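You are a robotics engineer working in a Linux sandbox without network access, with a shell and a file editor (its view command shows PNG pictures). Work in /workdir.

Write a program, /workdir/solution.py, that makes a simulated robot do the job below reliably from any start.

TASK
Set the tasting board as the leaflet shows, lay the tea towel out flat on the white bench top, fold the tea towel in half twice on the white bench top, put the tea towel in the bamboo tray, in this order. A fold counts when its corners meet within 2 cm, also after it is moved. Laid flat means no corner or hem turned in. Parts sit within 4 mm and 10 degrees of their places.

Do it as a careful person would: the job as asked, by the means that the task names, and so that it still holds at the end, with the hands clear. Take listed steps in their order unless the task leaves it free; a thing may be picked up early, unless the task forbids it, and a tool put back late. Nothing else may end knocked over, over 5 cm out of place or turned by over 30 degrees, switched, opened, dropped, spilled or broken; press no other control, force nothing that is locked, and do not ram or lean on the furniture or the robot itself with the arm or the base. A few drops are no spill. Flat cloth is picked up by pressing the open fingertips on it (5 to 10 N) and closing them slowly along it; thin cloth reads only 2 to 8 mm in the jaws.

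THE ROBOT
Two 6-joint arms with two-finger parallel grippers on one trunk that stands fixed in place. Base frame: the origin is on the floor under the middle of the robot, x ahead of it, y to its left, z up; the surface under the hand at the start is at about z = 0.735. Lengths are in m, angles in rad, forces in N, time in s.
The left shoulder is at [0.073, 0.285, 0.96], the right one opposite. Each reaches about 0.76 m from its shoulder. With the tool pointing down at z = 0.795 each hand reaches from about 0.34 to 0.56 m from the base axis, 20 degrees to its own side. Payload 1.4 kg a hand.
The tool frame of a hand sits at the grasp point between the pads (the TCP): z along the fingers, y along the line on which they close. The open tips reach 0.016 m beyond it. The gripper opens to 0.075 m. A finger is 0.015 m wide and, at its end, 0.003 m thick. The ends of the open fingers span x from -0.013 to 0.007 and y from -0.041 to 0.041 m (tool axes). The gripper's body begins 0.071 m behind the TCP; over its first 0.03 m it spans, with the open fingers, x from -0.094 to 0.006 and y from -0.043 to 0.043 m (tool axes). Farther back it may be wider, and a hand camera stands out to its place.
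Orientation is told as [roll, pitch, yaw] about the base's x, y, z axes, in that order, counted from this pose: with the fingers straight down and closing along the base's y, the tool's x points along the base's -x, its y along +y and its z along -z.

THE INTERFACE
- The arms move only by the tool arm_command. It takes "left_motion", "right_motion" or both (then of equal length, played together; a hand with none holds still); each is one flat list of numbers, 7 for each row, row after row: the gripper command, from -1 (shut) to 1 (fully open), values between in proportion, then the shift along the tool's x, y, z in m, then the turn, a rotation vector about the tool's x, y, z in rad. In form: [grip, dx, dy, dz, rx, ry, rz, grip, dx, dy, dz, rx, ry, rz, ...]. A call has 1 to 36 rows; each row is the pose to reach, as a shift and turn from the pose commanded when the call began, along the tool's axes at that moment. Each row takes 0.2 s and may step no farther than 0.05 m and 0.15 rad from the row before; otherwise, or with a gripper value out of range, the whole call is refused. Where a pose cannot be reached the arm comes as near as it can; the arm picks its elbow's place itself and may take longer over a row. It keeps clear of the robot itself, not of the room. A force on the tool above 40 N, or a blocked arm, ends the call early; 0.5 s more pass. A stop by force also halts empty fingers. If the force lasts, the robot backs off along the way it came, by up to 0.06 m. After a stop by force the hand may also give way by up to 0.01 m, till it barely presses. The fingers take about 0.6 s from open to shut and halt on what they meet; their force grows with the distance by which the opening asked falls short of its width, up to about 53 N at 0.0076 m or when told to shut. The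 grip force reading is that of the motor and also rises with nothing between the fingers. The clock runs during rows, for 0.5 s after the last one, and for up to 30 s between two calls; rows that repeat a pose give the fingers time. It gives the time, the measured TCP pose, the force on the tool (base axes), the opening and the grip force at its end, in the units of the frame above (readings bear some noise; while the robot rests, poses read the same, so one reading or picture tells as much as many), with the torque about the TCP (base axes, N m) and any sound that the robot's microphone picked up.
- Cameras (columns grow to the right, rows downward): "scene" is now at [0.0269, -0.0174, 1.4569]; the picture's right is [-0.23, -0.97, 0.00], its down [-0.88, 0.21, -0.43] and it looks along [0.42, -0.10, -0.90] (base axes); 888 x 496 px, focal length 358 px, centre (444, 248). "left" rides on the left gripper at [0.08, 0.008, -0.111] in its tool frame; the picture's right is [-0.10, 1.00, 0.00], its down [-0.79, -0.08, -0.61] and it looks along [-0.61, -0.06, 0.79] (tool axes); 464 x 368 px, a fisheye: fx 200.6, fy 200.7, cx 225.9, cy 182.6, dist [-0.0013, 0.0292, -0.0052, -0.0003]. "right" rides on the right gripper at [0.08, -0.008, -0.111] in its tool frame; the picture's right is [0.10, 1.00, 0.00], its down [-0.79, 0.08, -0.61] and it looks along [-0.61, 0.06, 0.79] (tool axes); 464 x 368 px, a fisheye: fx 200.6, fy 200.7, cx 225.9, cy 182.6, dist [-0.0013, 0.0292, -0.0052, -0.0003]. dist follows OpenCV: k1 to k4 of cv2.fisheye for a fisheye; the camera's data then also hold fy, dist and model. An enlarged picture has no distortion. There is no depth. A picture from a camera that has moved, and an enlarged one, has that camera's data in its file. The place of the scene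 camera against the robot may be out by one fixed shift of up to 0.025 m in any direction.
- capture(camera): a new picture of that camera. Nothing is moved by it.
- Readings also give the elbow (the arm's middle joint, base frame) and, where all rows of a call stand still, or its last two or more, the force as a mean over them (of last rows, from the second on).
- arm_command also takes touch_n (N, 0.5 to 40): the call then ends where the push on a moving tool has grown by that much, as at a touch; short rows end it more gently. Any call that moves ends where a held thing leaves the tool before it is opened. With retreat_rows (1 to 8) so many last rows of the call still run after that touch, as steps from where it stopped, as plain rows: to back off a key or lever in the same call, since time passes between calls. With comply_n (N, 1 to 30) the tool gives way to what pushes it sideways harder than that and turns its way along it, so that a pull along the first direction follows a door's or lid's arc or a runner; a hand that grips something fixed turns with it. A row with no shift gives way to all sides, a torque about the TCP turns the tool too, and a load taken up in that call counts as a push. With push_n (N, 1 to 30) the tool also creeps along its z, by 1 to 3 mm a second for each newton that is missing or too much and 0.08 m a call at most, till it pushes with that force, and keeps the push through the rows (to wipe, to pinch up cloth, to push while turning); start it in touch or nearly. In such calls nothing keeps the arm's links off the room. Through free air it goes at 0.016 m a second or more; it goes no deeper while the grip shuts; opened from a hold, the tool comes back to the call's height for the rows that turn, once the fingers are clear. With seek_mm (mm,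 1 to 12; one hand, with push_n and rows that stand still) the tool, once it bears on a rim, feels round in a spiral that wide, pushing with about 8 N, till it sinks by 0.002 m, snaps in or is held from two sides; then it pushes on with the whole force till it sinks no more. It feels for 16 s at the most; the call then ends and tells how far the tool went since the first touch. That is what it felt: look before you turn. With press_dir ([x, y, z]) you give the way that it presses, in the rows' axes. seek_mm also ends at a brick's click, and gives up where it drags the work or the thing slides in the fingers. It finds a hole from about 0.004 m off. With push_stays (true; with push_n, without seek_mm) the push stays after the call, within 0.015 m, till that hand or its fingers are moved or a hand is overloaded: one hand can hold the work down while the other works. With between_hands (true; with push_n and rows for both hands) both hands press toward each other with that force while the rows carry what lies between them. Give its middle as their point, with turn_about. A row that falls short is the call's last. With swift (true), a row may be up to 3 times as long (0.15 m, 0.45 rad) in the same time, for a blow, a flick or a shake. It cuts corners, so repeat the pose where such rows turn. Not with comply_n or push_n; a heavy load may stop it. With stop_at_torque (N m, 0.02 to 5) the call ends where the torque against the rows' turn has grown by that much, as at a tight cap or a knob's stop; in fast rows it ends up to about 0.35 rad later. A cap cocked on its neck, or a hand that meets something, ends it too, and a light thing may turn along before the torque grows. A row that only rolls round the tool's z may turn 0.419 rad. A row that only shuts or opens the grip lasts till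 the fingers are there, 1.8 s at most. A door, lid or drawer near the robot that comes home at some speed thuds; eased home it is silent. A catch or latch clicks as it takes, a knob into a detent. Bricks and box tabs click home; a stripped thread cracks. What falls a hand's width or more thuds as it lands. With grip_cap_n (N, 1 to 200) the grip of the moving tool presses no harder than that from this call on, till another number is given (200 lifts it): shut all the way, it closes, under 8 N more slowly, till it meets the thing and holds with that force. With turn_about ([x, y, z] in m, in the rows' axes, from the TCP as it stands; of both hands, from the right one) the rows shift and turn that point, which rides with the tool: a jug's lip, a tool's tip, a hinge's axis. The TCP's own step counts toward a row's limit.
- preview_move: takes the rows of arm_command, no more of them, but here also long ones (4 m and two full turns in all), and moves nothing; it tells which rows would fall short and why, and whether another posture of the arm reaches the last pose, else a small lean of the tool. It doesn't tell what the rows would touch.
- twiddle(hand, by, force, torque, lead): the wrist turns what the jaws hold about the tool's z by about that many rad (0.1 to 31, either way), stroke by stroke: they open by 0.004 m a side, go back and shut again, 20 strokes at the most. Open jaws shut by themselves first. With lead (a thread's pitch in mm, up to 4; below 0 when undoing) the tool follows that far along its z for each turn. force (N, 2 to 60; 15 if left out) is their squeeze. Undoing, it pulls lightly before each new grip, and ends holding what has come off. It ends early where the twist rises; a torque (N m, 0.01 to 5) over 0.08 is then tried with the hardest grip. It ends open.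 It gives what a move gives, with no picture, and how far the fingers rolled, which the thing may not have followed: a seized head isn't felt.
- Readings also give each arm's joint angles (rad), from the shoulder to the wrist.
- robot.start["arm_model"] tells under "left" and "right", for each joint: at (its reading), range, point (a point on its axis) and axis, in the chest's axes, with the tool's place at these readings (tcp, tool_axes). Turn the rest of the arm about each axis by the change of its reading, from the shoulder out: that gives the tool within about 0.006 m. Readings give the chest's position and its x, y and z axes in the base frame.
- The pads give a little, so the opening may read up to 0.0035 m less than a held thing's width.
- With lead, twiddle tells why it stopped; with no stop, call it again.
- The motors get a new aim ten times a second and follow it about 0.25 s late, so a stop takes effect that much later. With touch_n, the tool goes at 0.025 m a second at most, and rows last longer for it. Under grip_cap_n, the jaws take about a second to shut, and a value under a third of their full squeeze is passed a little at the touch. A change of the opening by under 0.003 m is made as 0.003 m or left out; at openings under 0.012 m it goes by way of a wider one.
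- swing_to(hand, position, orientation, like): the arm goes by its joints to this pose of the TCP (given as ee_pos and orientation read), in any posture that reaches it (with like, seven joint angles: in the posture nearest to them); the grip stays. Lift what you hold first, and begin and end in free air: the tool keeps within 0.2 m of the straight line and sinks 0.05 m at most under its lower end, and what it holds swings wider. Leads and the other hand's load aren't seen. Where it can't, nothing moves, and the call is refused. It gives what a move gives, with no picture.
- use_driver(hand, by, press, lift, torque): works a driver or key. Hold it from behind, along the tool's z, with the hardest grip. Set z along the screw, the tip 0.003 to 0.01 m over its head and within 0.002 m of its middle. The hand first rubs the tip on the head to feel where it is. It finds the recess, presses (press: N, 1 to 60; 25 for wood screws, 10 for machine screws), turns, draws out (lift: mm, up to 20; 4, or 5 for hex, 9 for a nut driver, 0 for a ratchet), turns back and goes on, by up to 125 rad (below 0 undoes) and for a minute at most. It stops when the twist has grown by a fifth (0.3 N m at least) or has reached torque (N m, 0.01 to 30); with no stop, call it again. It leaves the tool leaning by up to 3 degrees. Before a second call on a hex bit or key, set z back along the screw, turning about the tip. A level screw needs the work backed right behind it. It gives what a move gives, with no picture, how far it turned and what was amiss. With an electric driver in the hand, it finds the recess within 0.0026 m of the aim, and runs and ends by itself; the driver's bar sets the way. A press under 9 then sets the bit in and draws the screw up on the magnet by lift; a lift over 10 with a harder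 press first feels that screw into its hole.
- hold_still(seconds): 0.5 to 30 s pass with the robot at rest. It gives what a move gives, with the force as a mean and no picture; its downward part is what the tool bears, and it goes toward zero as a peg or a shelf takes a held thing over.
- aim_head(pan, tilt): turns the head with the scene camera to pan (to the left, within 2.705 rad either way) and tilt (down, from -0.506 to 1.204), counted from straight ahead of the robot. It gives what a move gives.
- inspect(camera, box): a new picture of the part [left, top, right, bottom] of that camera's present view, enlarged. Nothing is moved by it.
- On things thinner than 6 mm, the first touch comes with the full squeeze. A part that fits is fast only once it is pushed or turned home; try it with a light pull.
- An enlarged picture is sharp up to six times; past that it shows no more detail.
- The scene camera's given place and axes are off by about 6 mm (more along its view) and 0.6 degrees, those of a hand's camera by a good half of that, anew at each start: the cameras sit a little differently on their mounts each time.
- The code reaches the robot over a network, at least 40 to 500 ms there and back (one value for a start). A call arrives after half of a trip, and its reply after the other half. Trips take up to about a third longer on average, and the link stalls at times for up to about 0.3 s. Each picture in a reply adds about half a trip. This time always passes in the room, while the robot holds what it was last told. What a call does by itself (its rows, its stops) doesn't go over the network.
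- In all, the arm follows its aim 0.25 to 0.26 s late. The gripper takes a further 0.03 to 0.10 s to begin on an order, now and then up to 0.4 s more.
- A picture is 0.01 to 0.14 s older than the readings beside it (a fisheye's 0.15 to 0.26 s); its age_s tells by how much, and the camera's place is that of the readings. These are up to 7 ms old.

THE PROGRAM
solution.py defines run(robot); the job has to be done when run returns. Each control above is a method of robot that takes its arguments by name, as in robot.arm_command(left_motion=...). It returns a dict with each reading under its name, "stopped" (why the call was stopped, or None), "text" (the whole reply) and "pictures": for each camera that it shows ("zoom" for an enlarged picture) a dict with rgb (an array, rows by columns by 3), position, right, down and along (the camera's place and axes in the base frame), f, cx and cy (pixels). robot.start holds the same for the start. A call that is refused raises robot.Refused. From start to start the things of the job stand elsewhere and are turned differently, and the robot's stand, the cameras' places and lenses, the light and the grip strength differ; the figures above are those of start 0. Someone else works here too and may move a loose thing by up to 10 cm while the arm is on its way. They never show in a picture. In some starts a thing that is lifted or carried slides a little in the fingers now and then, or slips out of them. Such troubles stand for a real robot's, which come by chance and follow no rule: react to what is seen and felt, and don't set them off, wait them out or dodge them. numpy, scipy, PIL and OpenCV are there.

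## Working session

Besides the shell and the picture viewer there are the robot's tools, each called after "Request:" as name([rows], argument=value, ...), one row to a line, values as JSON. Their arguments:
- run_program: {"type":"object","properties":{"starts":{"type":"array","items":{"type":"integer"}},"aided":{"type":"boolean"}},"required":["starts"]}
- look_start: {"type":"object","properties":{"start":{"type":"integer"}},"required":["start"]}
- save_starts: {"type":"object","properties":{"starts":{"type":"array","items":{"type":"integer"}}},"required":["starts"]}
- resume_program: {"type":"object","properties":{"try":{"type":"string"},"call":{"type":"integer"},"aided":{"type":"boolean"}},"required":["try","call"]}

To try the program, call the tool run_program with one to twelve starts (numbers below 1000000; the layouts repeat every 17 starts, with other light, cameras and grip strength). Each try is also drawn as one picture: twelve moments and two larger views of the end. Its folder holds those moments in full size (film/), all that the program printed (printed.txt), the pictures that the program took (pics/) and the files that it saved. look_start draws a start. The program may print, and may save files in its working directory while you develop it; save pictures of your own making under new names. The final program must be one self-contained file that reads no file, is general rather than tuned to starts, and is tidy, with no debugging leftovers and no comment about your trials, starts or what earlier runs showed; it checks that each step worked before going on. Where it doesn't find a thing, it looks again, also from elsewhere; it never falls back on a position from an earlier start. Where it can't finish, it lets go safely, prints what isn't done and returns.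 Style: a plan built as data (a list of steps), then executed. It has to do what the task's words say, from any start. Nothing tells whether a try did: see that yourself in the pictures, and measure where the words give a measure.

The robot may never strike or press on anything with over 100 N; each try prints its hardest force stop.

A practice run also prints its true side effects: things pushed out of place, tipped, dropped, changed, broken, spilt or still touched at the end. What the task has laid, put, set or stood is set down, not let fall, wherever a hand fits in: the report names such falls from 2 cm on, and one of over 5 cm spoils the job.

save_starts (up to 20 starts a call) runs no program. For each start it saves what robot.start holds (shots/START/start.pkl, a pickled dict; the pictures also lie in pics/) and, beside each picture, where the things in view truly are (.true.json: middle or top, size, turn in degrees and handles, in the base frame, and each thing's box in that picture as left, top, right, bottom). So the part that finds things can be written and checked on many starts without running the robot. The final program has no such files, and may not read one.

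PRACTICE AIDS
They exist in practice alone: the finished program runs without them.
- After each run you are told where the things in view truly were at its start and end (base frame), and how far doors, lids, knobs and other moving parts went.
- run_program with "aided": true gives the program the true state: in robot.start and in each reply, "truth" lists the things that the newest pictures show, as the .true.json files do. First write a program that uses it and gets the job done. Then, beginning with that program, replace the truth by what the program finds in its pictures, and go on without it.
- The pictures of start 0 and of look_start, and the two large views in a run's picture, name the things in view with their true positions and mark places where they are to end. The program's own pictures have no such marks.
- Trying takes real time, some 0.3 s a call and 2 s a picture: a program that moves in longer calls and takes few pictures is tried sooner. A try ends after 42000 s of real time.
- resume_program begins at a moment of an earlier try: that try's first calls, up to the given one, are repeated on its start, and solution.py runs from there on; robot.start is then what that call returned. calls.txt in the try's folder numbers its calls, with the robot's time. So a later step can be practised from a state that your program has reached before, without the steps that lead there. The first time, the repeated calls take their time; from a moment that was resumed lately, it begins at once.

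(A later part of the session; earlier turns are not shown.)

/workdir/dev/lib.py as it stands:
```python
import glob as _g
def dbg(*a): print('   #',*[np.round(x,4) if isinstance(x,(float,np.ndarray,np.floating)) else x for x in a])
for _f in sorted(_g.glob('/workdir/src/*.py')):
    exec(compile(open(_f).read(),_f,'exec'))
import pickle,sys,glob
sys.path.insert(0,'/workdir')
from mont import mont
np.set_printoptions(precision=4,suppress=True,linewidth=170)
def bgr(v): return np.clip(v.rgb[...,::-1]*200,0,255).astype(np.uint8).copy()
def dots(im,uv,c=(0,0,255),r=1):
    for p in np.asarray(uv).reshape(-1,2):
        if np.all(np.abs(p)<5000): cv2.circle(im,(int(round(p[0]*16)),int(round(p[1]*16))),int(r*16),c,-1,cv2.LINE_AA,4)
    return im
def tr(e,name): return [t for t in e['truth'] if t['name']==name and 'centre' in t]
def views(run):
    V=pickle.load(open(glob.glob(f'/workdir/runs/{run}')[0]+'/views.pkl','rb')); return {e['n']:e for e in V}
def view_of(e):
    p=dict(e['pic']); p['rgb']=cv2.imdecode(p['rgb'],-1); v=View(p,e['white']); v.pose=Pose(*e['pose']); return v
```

View /workdir/pics/a.png

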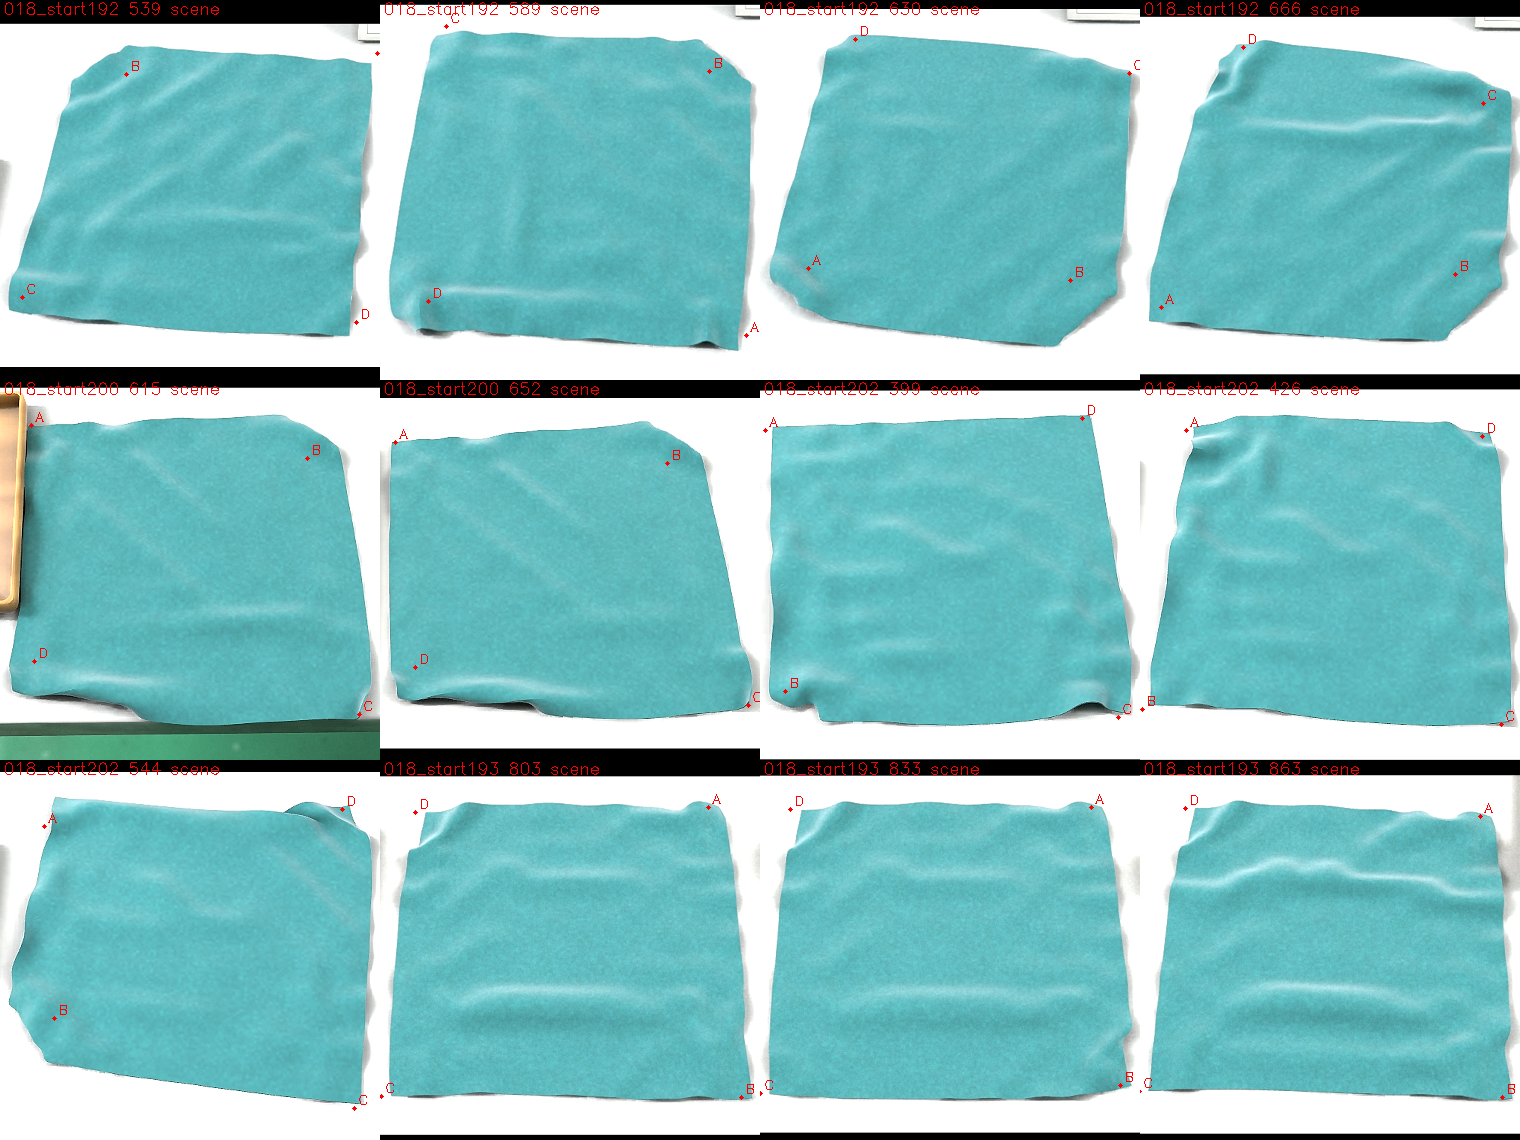

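```bash
cd /workdir/dev; grep -hE "^ *[0-9]+ +[0-9.]+ (pressed|cloth seen)" ../runs/02[5-7]*/dbg.txt | cut -c1-120 | awk '{$2="";print}' | head -60; grep -n " 630 \|^ 63[0-9] " ../runs/018_start192/dbg.txt | head -3 | cut -c1-120; sed -n '626,634p' ../runs/018_start192/calls.txt | cut -c1-120; cat mock.py
```

```text
24  cloth seen right [-4.791 1.925 1.256] [ 0.031 -0.04 -0.174] 0.9637
26  cloth seen left [12.803 2.039 4.698] [-0.329 -0.226 -0.204] 0.8737
29  cloth seen right [-1.759 -0.529 -1.396] [ 0.046 -0.232 -0.359] 0.9622
29  pressed right -0.5707 [-3.997 -3.967 1.516] [1.0, 0.5, 12.8]
31  cloth seen left [-0.558 3.883 -2.05 ] [ 0.651 -0.219 -0.031] 0.8128
31  pressed left -2.6298 [4.371 1.688 2.029] [-0.6, -0.1, 10.3]
34  cloth seen right [-0.109 1.755 -1.157] [ 0.041 -0.159 0.255] 0.9514
34  pressed right -1.2156 [-5.16 -4.587 1.275] [-1.7, -2.1, 12.8]
37  cloth seen right [-1.12 -1.63 -1.088] [-0.175 -0.039 -0.378] 0.9462
37  pressed right -1.3751 [-4.314 -2.238 1.085] [-3.6, -2.4, 11.8]
78  cloth seen left [-4.832 -4.191 0.417] [-0.028 -0.437 1.435] 0.8817
81  cloth seen left [-1.129 0.667 -2.552] [-0.385 -0.235 -0.332] 0.8857
81  pressed left -1.7334 [-1.448 -1.828 3.236] [-0.7, 1.9, 14.9]
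24  cloth seen right [-5.209 1.405 1.32 ] [ 0.208 -0.126 -0.071] 0.8653
26  cloth seen left [11.462 4.881 5.595] [-0.257 -0.231 0.067] 0.8743
29  cloth seen right [-1.681 0.098 -1.451] [ 0.113 -0.203 -0.204] 0.8333
29  pressed right -0.4157 [-4.214 -3.096 1.472] [-2.7, -1.9, 10.8]
31  cloth seen left [ 0.181 4.108 -1.541] [ 0.453 -0.187 -0.025] 0.7219
31  pressed left -2.0703 [2.82 1.702 1.528] [0.2, 0.2, 8.8]
34  cloth seen right [-0.278 -2.13 -1.561] [-0.096 -0.112 -0.723] 0.8387
34  pressed right -1.3725 [-2.384 -1.426 1.464] [0.7, -0.2, 12.8]
74  cloth seen left [-4.424 -2.861 1.721] [-0.576 0.022 1.54 ] 0.9361
77  cloth seen left [-1.985 -0.236 -2.161] [-0.264 -0.025 -0.371] 0.9421
77  pressed left -0.9692 [4.928 4.014 3.176] [1.6, 0.4, 14.6]
80  cloth seen left [ 0.467 -0.564 -2.598] [-0.075 0.081 0.091] 0.9197
80  pressed left -2.4765 [1.745 6.349 3.611] [1.3, 1.2, 14.6]
83  cloth seen left [-0.074 -0.398 -2.331] [-0.027 -0.001 0.016] 0.9467
83  pressed left -2.2108 [4.62 3.237 3.232] [-2.1, 2.9, 14.5]
24  cloth seen right [ 0.543 -2.076 3.948] [ 0.228 -0.016 0.45 ] 0.9581
26  cloth seen left [13.844 10.313 7.801] [-0.408 -0.181 -0.345] 0.9267
29  cloth seen right [ 1.113 -2.565 0.154] [ 0.278 0.037 -0.067] 0.9037
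29  pressed right 0.9084 [-5.694 1.163 -0.063] [0.1, 2.3, 8.0]
31  cloth seen left [ 0.282 2.421 -1.152] [0.135 0.057 0.117] 0.8632
31  pressed left -0.8479 [-3.094 0.208 1.151] [-2.2, 0.6, 10.9]
34  cloth seen right [-0.193 0.386 -0.04 ] [ 0.15 -0.006 0.119] 0.9243
34  pressed right 0.1632 [-2.804 -2.075 0.146] [-0.6, 0.1, 6.9]
74  cloth seen left [-1.795 -3.677 1.185] [-0.326 -0.135 0.073] 0.7582
77  cloth seen left [-3.998 -0.42 -0.345] [-0.433 0.037 -0.394] 0.7809
77  pressed left 0.949 [-0.432 2.995 1.27 ] [-3.0, 3.1, 14.5]
428: 630  726.2 TRUE look 0.95 0.751 [[331, 202, 736], [321, -20, 736], [531, -79, 736], [570, 187, 736]]
429: 630  726.2 flat? 0.0831 [0.293 0.293 0.291 0.294] [0.416 0.412] [0.036 0.017 0.017 0.028]
430: 630  726.2 ROUND 6 {'angle': 0.7853981633974483, 'opening': 0.048, 'sweep': 0}
626 686.9 s hold_still
627 687.0 s capture
628 690.0 s arm_command
629 691.0 s arm_command
630 692.3 s arm_command
631 696.9 s arm_command
632 698.0 s arm_command
633 699.0 s arm_command
634 700.0 s arm_command
"""kinematic dry run of the towel steps on synthetic towels"""
import lib
from t16 import *
import json,time
exec(open('x2.py').read().split('def main')[0]); lib.V=V; V0=dict(V)
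class Robot:
    class Refused(Exception): pass
    def __init__(s,st):
        s.start={k:v for k,v in st.items() if k!='pictures'}; s.st=dict(s.start); s.worst=9; s.rows=0; s.gap=1; s.room=None; s.clear=1
        s.P={h:Rig(s).reading(h) for h in SIDES}
    def preview_move(s,**k): return dict(text='')
    def arm_command(s,**k):
        rows={}
        for h in SIDES:
            if h+'_motion' not in k: continue
            R=np.reshape(k[h+'_motion'],(-1,7)); assert len(R)<=36; P0=s.P[h]; last=P0; rows[h]=[]
            for r in R:
                P=P0@Pose(r[1:4],rot(r[4:])); assert norm(P.p-last.p)<0.0501 and norm(rotvec(last.R.T@P.R))<0.1501; last=P; A=P; P=P.shifted(UP*max(BENCH_Z+0.001-tips_of(P)[2],0)); rows[h].append(P)
                s.worst=min(s.worst,slack(h,P),body_gap(h,A)/0.015); 
                if s.room:
                    g=s.room.gap(P,hand_balls(0.03))
                    if g<s.clear: s.clear=g; s.where=(h[0],P.p.round(2).tolist(),int(np.argmin([Room([b]).gap(P,hand_balls(0.03)) for b in s.room.blocks])),sys._getframe(2).f_back.f_back.f_code.co_name)
            s.P[h]=A; s.st[h+'_ee_pos']=P.p; s.st[h+'_orientation']=Rotation.from_matrix(P.R@TOOL_DOWN).as_euler('xyz'); s.st[h+'_gripper_width']=max((r[0]+1)/2*.075,0.002)
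            s.st[h+'_joint angles']=np.insert(joints_for(h,P),2,0)
        s.rows+=len(R)
        for i in range(0,len(R),2):
            g=arms_gap({h:rows[h][i] if h in rows else s.P[h] for h in SIDES},hand_balls(0.02))
            if g<s.gap: s.gap=g; s.gwhere=[f.name for f in __import__('traceback').extract_stack() if f.name not in('move','play','call','_c','arm_command','trial','<module>')][-3:]
        return dict(s.st,stopped=None,text='')
def synth(poly):
    mid=np.mean(poly,0); pic=dict(position=[*mid,1.5],right=[0,-1,0],down=[-1,0,0],along=[0,0,-1],f=900,cx=300,cy=300,rgb=np.full((600,600,3),200,np.uint8))
    v=View(pic,np.full(3,200.)); cv2.fillPoly(pic['rgb'],[np.round(v.project(lifted(poly,BENCH_Z))).astype(np.int32)],(70,140,138)); return Cloth(View(pic,np.full(3,200.)),lifted(poly,BENCH_Z))
def setup(s):
    st=pickle.load(open(f'/workdir/shots/{s}/start.pkl','rb')); rb=Robot(st); job=Job(rb)
    T={t['name']:t for t in json.load(open(glob.glob(f'/workdir/shots/{s}/pics/*scene*.true.json')[0]))['things']}
    b=T['white bench top']; job.bench=upright(b['top'],np.radians(b['yaw']+90)); b=T['tasting board']; job.board=upright(at(b['centre'],BOARD_Z),np.radians(b['yaw']))
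    job.tray=upright(at(job.bench([-0.16,0.335,0]),BENCH_Z),job.bench.yaw); job.placed={x.name:x.place for x in SEATS}
    job.leaflet=find_leaflet(View(st['pictures']['scene']),job.bench,job.board); job.sighted=set(SIDES); job.survey=job.park; job.hand_view=lambda h:None
    rb.room=Room(job.blocks(tray_open=True)); return rb,job
lib.sight_cloth=lambda *a:None
def trial(name,rb,f,*a):
    rb.worst,rb.gap,rb.clear,rb.rows=9,1,1,0; t=time.time()
    try: f(*a); r=''
    except Trouble as x: r=str(x)
    print(f'{name}[slack {rb.worst:.2f} gap {rb.gap*1e3:.0f} clear {rb.clear*1e3:.0f} {rb.where if rb.clear<0 else str()}{rb.gwhere if rb.gap<0 else str()}{r} {time.time()-t:.0f}s]',end=' ')
if __name__=='__main__':
    lib.dbg=lambda *a:None
    W=views('010_start2'); heap=cloth_of(view_of(W[292]))
    for s in [int(a) for a in sys.argv[1:]]:
        V.clear(); V.update(V0); V.update(VARIANTS.get(s,{})); rb,job=setup(s%17); job.park(); job.place=P=choose_place(job); print(s,P.p[:2],round(P.yaw,1),end=' ')
        h=TOWEL_SIDE/2; rect=lambda x0,x1,y0,y1:P(lifted([[x0,y0],[x1,y0],[x1,y1],[x0,y1]],0))[:,:2]
        def lay(c): job.park(); hang_and_lay(job,c,choose_corners(job,c,0))
        if s%17!=8: trial('heap',rb,lay,heap)
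        trial('far',rb,lay,synth(P(lifted([[-.1,-.12],[.11,-.15],[.16,.135],[-.13,.17],[-.13,0]],0))[:,:2]))
        L={}; pl=plan_lay
        def spy(*a): L['p']=pl(*a); return L['p']
        lib.plan_lay=spy
        def laid(w): g,t,way=L['p']; g=g+way*V['fold_opening']/2; u=across(way[:2]); return synth(np.array([g[:2]-b*way[:2]+e*w*u for b,e in ((0,-1),(0,1),(h,1),(h,-1))]))
        def seq(*cs):
            it=iter(cs); lib.look_at_towel=lambda job,l=1:(job.park(),next(it)())[1]
        seq(lambda:synth(rect(-h,h,-h,h)),lambda:laid(h)); trial('f1',rb,fold_once,job)
        if job.folds: print((L['p'][0][:2]).round(2),round(np.degrees(L['p'][1])),end=' '); c=laid(h); seq(lambda:c,lambda:laid(h/2)); trial('f2',rb,fold_again,job)
        if len(job.folds)==2: print((L['p'][0][:2]).round(2),round(np.degrees(L['p'][1])),end=' '); c=laid(h/2); seq(lambda:c,lambda:c); trial('tray',rb,put_in_tray,job)
        lib.plan_lay=pl; print()
```

```bash
cd /workdir/dev; grep -n " 72[5-7]\.[0-9] s" ../runs/018_start192/calls.txt | cut -c1-80; cat ../src/g_tea.py
```

```text
642:642 726.2 s arm_command
643:643 726.2 s capture
644:644 726.5 s inspect
645:645 727.0 s inspect
646:646 727.2 s inspect
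647:647 727.3 s inspect
648:648 727.5 s inspect
649:649 727.6 s inspect
# ---------------------------------------------------------------- setting the board

Grasp = namedtuple("Grasp", "ease hand lean take put")  # take, put: the tool's yaw at both ends
LEANS = (0.0, 0.12, 0.25, 0.38, 0.5, 0.62)
YAWS = np.radians(np.arange(0, 360, 10))
PART_GRIP = 20.0


def holding(kind, place, yaw, lean):
    """The tool's pose when it holds a part that stands in this place."""
    R = tool_axes(yaw, lean)
    return Pose(place.p + UP * kind.held_at - R[:, 2] * (TIP - kind.sunk), R)


def open_for(kind, taking):
    return min(kind.width + (0.024 if taking else 0.012), FULL_OPENING)


def ease_table(job, hand, kind, place, taking, without=None):
    """How well a hand can hold a part in a place, for each lean and each yaw from the part's own."""
    room, cloth = Room(job.blocks(without)), Room(b for b in job.cloth_blocks if norm(b.pose.p - place.p) < 0.12)
    balls = hand_balls(open_for(kind, taking))
    sight = np.array([[0.08 * share, 0, -0.111 * share, 0.0] for share in (0.25, 0.4, 0.55, 0.7)])
    cone, body = sight + np.outer([0.022, 0.018, 0.014, 0.009], [0, 0, 0, 1]), Room(ROBOT_BLOCKS)
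    table = np.full((len(LEANS), len(YAWS)), -9.0)
    for (i, lean), (j, turn) in itertools.product(enumerate(LEANS), enumerate(YAWS)):
        askew = abs(math.sin(turn)) if kind is POT else 0.0
        tool = holding(kind, place, place.yaw + turn, lean)
        reach = min(job.rig.slack(hand, tool), job.rig.slack(hand, tool.shifted(0.045 * UP)) + 0.15) / 0.7
        if askew > 0.58 or reach < 0:
            continue
        clear = min(room.gap(tool, balls) / 0.013, room.gap(tool, sight) / 0.01 + 0.5,
                    body.gap(tool.shifted(0.05 * UP), cone) / 0.02 + 0.6)
        cost = 0.5 * lean ** 2 + 0.15 * lean + 0.3 * askew ** 2 + 0.03 * abs(wrap(place.yaw + turn - facing_out(hand, tool.p)))
        cost += 12 * min(max(0.006 - cloth.gap(tool, balls), 0), 0.03)
        cost += sum(0.3 for who, tried in job.failed
                    if who == hand and norm(tried.p - tool.p) < 0.03 and norm(rotvec(tried.R.T @ tool.R)) < 0.3)
        if clear > 0.1:
            table[i, j] = min(reach, clear, 1.0) - cost
    return table


def best_grasp(hand, kind, start, takes, goal, puts):
    """The best way for one hand to move a part, from the ease tables at both ends."""
    pairs = np.minimum(takes[:, :, None], puts[:, None, :]) + 0.3 * (takes[:, :, None] + puts[:, None, :])
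    if kind is POT:
        pairs = np.where(np.eye(len(YAWS), dtype=bool), pairs, -99.0)
    i, j, k = np.unravel_index(pairs.argmax(), pairs.shape)
    return Grasp(min(takes[i, j], puts[i, k]), hand, LEANS[i], start.yaw + YAWS[j], goal.yaw + YAWS[k])


def free_spots(job, kind, without=None):
    """Places on the bare bench with room for a part and the fingers."""
    room = Room(job.blocks(without) + job.cloth_blocks)
    grid = lifted(list(itertools.product(np.arange(0.24, 0.6, 0.04), np.arange(-0.6, 0.61, 0.04))), BENCH_Z)
    need = 0.075 if kind is POT else 0.055
    return [p for p, free in zip(grid, room.distance(grid)) if free > need and job.in_open(p, 0.06)]


def plan_move(job, part, goal):
    """A grasp that takes a part to its goal, or to a stop on the bench from where another grasp does."""
    kind = part.kind
    takes = {hand: ease_table(job, hand, kind, part.pose, True, part) for hand in SIDES}
    puts = {hand: ease_table(job, hand, kind, goal, False, part) for hand in SIDES}
    direct = max(best_grasp(hand, kind, part.pose, takes[hand], goal, puts[hand]) for hand in SIDES)
    best = (direct.ease + 0.15, direct, None)
    if direct.ease < 0.25:
        spots = sorted(free_spots(job, kind, part), key=lambda p: sum(
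            min(abs(norm(p[:2] - shoulder(hand)[:2]) - 0.38) + 0.1 * (ease.max() < 0.3) * 9 for hand, ease in end.items())
            for end in (takes, puts)) + 0.1 * norm(p - part.pose.p))
        for spot, yaw in itertools.product(spots[:6], np.arange(8) * np.pi / 4 if kind is POT else [0.0]):
            stop = upright(spot, yaw)
            there = {hand: ease_table(job, hand, kind, stop, True, part) for hand in SIDES}
            first = max(best_grasp(hand, kind, part.pose, takes[hand], stop, there[hand]) for hand in SIDES)
            second = max(best_grasp(hand, kind, stop, there[hand], goal, puts[hand]) for hand in SIDES)
            best = max(best, (min(first.ease, second.ease), first, stop), key=lambda option: option[0])
    if best[1].ease < -2:
        raise Trouble(f"no hand can move the {kind.name}")
    return best[1:]


def fit_in_hand_view(job, hand, view, kind, edges, guess, *slacks):
    """A part's pose in an enlarged picture by a hand's camera; a later (shift, tilt) counts if it fits clearly better."""
    reach = (0.06 if kind is POT else 0.035) + 1.5 * slacks[-1][0]
    close = job.rig.zoom(hand, view, guess(UP * kind.height * 0.6) + reach * np.concatenate([np.eye(3), -np.eye(3)]))
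    fits = [fit_part(edges, close, guess, shift, tilt, job.finger_mask(hand, close)) for shift, tilt in slacks]
    fit = max(enumerate(fits), key=lambda each: each[1].share - 0.1 * each[0])[1]
    dbg("shares", *[each.share for each in fits])
    if fit.share < 0.45:
        raise Trouble(f"the hand's camera doesn't show the {kind.name} clearly")
    if kind is POT:
        return spout_turn(close, fit.pose, np.arange(-0.6, 0.61, 0.1)), close
    return fit.pose, close


def sight_part(job, hand, part, far):
    """Sets a hand right by a standing part as its camera sees it."""
    view, kind, guess = job.hand_view(hand), part.kind, part.pose
    if far:
        if hand not in job.sighted:
            with contextlib.suppress(Trouble):
                job.sight_board(hand, view, job.on_board())
        lift = guess.p[2] - BENCH_Z
        view.pose = view.pose.shifted(-UP * lift)
        spots = spots_of(kind, view, guess.p, 0.1)
        view.pose = view.pose.shifted(UP * lift)
        spot = min(spots, key=lambda s: norm(s - guess.p[:2]), default=guess.p[:2])
        if norm(spot - guess.p[:2]) < 0.045:
            guess = Pose(at(spot, guess.p[2]), guess.R)
    seen, close = fit_in_hand_view(job, hand, view, kind, kind.edges, guess, (0.01, 0.04) if far else (0.004, 0.015))
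    dbg("part seen", (seen.p - part.pose.p) * 1e3, np.degrees(rotvec(seen.R @ part.pose.R.T)))
    if norm(seen.p[:2] - part.pose.p[:2]) > 0.04 or abs(wrap(seen.yaw - part.pose.yaw)) > 0.3:
        raise Trouble(f"the {kind.name} isn't where it was")
    job.rig.register(hand, [view, close], Pose(seen.p, turn_between(UP, seen.R[:, 2])), upright(part.pose.p))


def take(job, part, grasp):
    rig, hand, kind = job.rig, grasp.hand, part.kind
    tool = holding(kind, part.pose, grasp.take, grasp.lean)
    job.failed.append((hand, tool))
    job.come_to({hand: drawn_in(rig, hand, tool.shifted(UP * (0.06 if kind is POT else 0.05)))}, open_for(kind, True))
    sight_part(job, hand, part, True)
    above = tool.shifted(UP * (kind.height - kind.held_at + kind.sunk + 0.008))
    rig.move({hand: [drawn_in(rig, hand, above, 0.0)]}, pace=0.015)
    sight_part(job, hand, part, False)
    rig.move({hand: [above.toward(tool, 0.3), tool]}, pace=0.008)
    for _ in range(3):
        sight_part(job, hand, part, False)
        if norm(rig.pose(hand).p - tool.p) < 0.0022:
            break
        rig.settle(hand, tool)
    dbg("at grasp", tool.inverse()(rig.pose(hand).p) * 1e3)
    rig.grip([hand], kind.width + 0.005)
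    rig.grip([hand], 0.0, grip_cap_n=PART_GRIP)
    rig.grip([hand], 0.0, rows=3)
    dbg("width", rig.width(hand), rig.state[hand + "_finger_force"])
    if abs(rig.width(hand) - kind.width) > 0.005:
        raise Trouble(f"the fingers missed the {kind.name}")
    standing = part.pose if kind is POT else upright(part.pose.p, grasp.take)
    job.held[hand] = Part(kind, rig.pose(hand).inverse() @ standing)
    job.loose = [other for other in job.loose if other is not part]
    job.failed.pop()


def sight_held(job, hand, view, edges):
    """Finds how the part sits in the fingers; gives its pose in the room."""
    rig, (kind, held) = job.rig, job.held[hand]
    if rig.width(hand) < kind.width - 0.008:
        raise Trouble(f"the {kind.name} has slipped out")
    seen, _ = fit_in_hand_view(job, hand, view, kind, edges, rig.pose(hand) @ held, (0.0015, 0.015), (0.006, 0.12))
    job.held[hand] = Part(kind, rig.pose(hand).inverse() @ seen)
    dbg("held", (job.held[hand].pose.p - held.p) * 1e3, np.degrees(rotvec(job.held[hand].pose.R @ held.R.T)))
    return seen


def tool_for(job, hand, place):
    """The tool's pose that has the held part in this place."""
    return place @ job.held[hand].pose.inverse()


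def carry(job, hand, place):
    """Takes the held part low over the other things to a place."""
    rig, (kind, held) = job.rig, job.held[hand]
    body = np.concatenate([kind.body[::8], POT_LIMBS[:, :3]]) if kind is POT else kind.body[::8]
    balls = np.concatenate([hand_balls(kind.width), np.insert(held(body), 3, 0.002, axis=1)])
    tool = tool_for(job, hand, place)
    way = way_over(rig, hand, tool.at_height(max(tool.p[2], rig.pose(hand).p[2] + 0.015)), balls,
                   Room(job.blocks() + job.cloth_blocks))
    rig.move({hand: way[:1]}, pace=0.015)
    rig.move({hand: way[1:]})


def let_go(job, hand):
    rig, kind = job.rig, job.held.pop(hand).kind
    rig.grip([hand], open_for(kind, False), rows=2)
    rig.move({hand: [drawn_in(rig, hand, rig.pose(hand).shifted(0.028 * UP), 0.0)]}, pace=0.012)


def stand_on_bench(job, hand, place):
    rig = job.rig
    carry(job, hand, place.shifted(0.02 * UP))
    with contextlib.suppress(Trouble):
        sight_held(job, hand, job.hand_view(hand), job.held[hand].kind.edges)
    rig.move({hand: [tool_for(job, hand, place.shifted(0.012 * UP))]}, pace=0.015)
    for depth in (0.006, 0.012, 0.018):
        tool = tool_for(job, hand, place.shifted(-depth * UP))
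        rig.move({hand: [tool]}, pace=0.004)
        if rig.pose(hand).p[2] > tool.p[2] + 0.004:
            break
    let_go(job, hand)


def seat_pose(job, seat):
    """Where a part belongs now; the lid goes by the pot as it stands."""
    if seat.kind is LID:
        return job.board @ upright(at(job.placed["teapot"].p, seat.place.p[2]))
    return job.board @ seat.place


def misfit(seen, place):
    """A part's distance from its place, its height over it and its tilt."""
    return norm((seen.p - place.p)[:2]), seen.p[2] - place.p[2], math.acos(min(seen.R[2, 2], 1.0))


def yaw_for_seat(job, grasp, seat):
    """The best yaw of the tool for putting the held part in its seat."""
    place = seat_pose(job, seat)
    eases = ease_table(job, grasp.hand, seat.kind, place, False)[LEANS.index(grasp.lean)]
    if seat.kind is POT:
        turn = tool_yaw(tool_for(job, grasp.hand, place)) - place.yaw
        eases = np.where(np.abs(wrap(YAWS - turn)) < YAWS[1], eases, -9)
    if eases.max() < -2:
        raise Trouble("the board has been moved out of this grasp's reach")
    return place.yaw + YAWS[eases.argmax()]


def set_in_seat(job, grasp, seat):
    """Lowers the held part into its seat by eye."""
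    rig, hand, kind, yaw = job.rig, grasp.hand, seat.kind, grasp.put

    def goal(height):
        place = seat_pose(job, seat)
        return upright(place.p + height * UP, place.yaw if kind is POT else yaw)

    def tool_over(height):
        """The tool's pose for the part at this height, as upright as the arm can have it."""
        now = rig.pose(hand) @ job.held[hand].pose
        tools = [tool_for(job, hand, Pose(goal(height).p, now.toward(goal(height), share).R)) for share in (1, 0.5, 0)]
        return next((tool for tool in tools if rig.slack(hand, tool) > 0.02), tools[-1])

    carry(job, hand, goal(kind.drop + 0.02))
    sunk = False
    for attempt in range(16):
        view = job.hand_view(hand)
        if not sunk or kind is CUP:
            sight_held(job, hand, view, kind.seated_edges if kind is LID else kind.edges)
        if job.sight_board(hand, view, job.on_board() + [Part(kind, rig.pose(hand) @ job.held[hand].pose)]):
            yaw = yaw_for_seat(job, grasp, seat)
            carry(job, hand, goal(kind.drop + 0.02))
            continue
        seen = rig.pose(hand) @ job.held[hand].pose
        off, height, tilt = misfit(seen, goal(0))
        dbg("seat", sunk, (seen.p - goal(0).p) * 1e3, np.degrees(tilt), np.degrees(wrap(seen.yaw - goal(0).yaw)))
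        if height < 0.0018 and off < 0.003:
            return
        sunk = not sunk and height < kind.drop + 0.007 and off < kind.play * (1 + attempt / 16)
        if sunk:
            rig.settle(hand, rig.pose(hand).shifted(-(height + 0.002) * UP), sink=True)
        else:
            rig.settle(hand, tool_over(kind.drop + (0.004 if attempt else 0.006)))
    raise Trouble(f"the {kind.name} doesn't go into its place")


def place_part(job, seat):
    """Puts a loose part of the right kind in a seat and checks how it sits."""
    if seat.name in job.placed:
        return
    for _ in range(3):
        job.survey()
        goal = seat_pose(job, seat)
        parts = [part for part in job.loose if part.kind is seat.kind]
        if not parts:
            raise Trouble(f"no loose {seat.kind.name} is in view")
        part = min(parts, key=lambda p: norm(p.pose.p - goal.p))
        grasp, stop = plan_move(job, part, goal)
        dbg("grasp", seat.name, *grasp, stop and stop.p)
        take(job, part, grasp)
        if stop is None:
            break
        stand_on_bench(job, grasp.hand, stop if seat.kind is POT else upright(stop.p, grasp.put))
    else:
        raise Trouble(f"the {seat.kind.name} can't be brought to its place")
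    hand = grasp.hand
    set_in_seat(job, grasp, seat)
    guess = job.rig.pose(hand) @ job.held[hand].pose
    let_go(job, hand)
    view = job.hand_view(hand)
    job.sight_board(hand, view, job.on_board() + [Part(seat.kind, guess)])
    seen, _ = fit_in_hand_view(job, hand, view, seat.kind, seat.kind.seated_edges, guess, (0.0015, 0.015), (0.005, 0.1))
    off, height, tilt = misfit(seen, job.board @ seat.place)
    turn = abs(wrap(seen.yaw - job.board.yaw)) if seat.kind is POT else 0.0
    dbg("PLACED", seat.name, (job.board.inverse()(seen.p) - seat.place.p) * 1e3, np.degrees(tilt), np.degrees(turn))
    if off > 0.0033 or height > 0.0025 or tilt > 0.1 or turn > 0.12:
        raise Trouble(f"the {seat.kind.name} doesn't sit right")
    job.placed[seat.name] = job.board.inverse() @ levelled(seen, (job.board @ seat.place).p[2])
```

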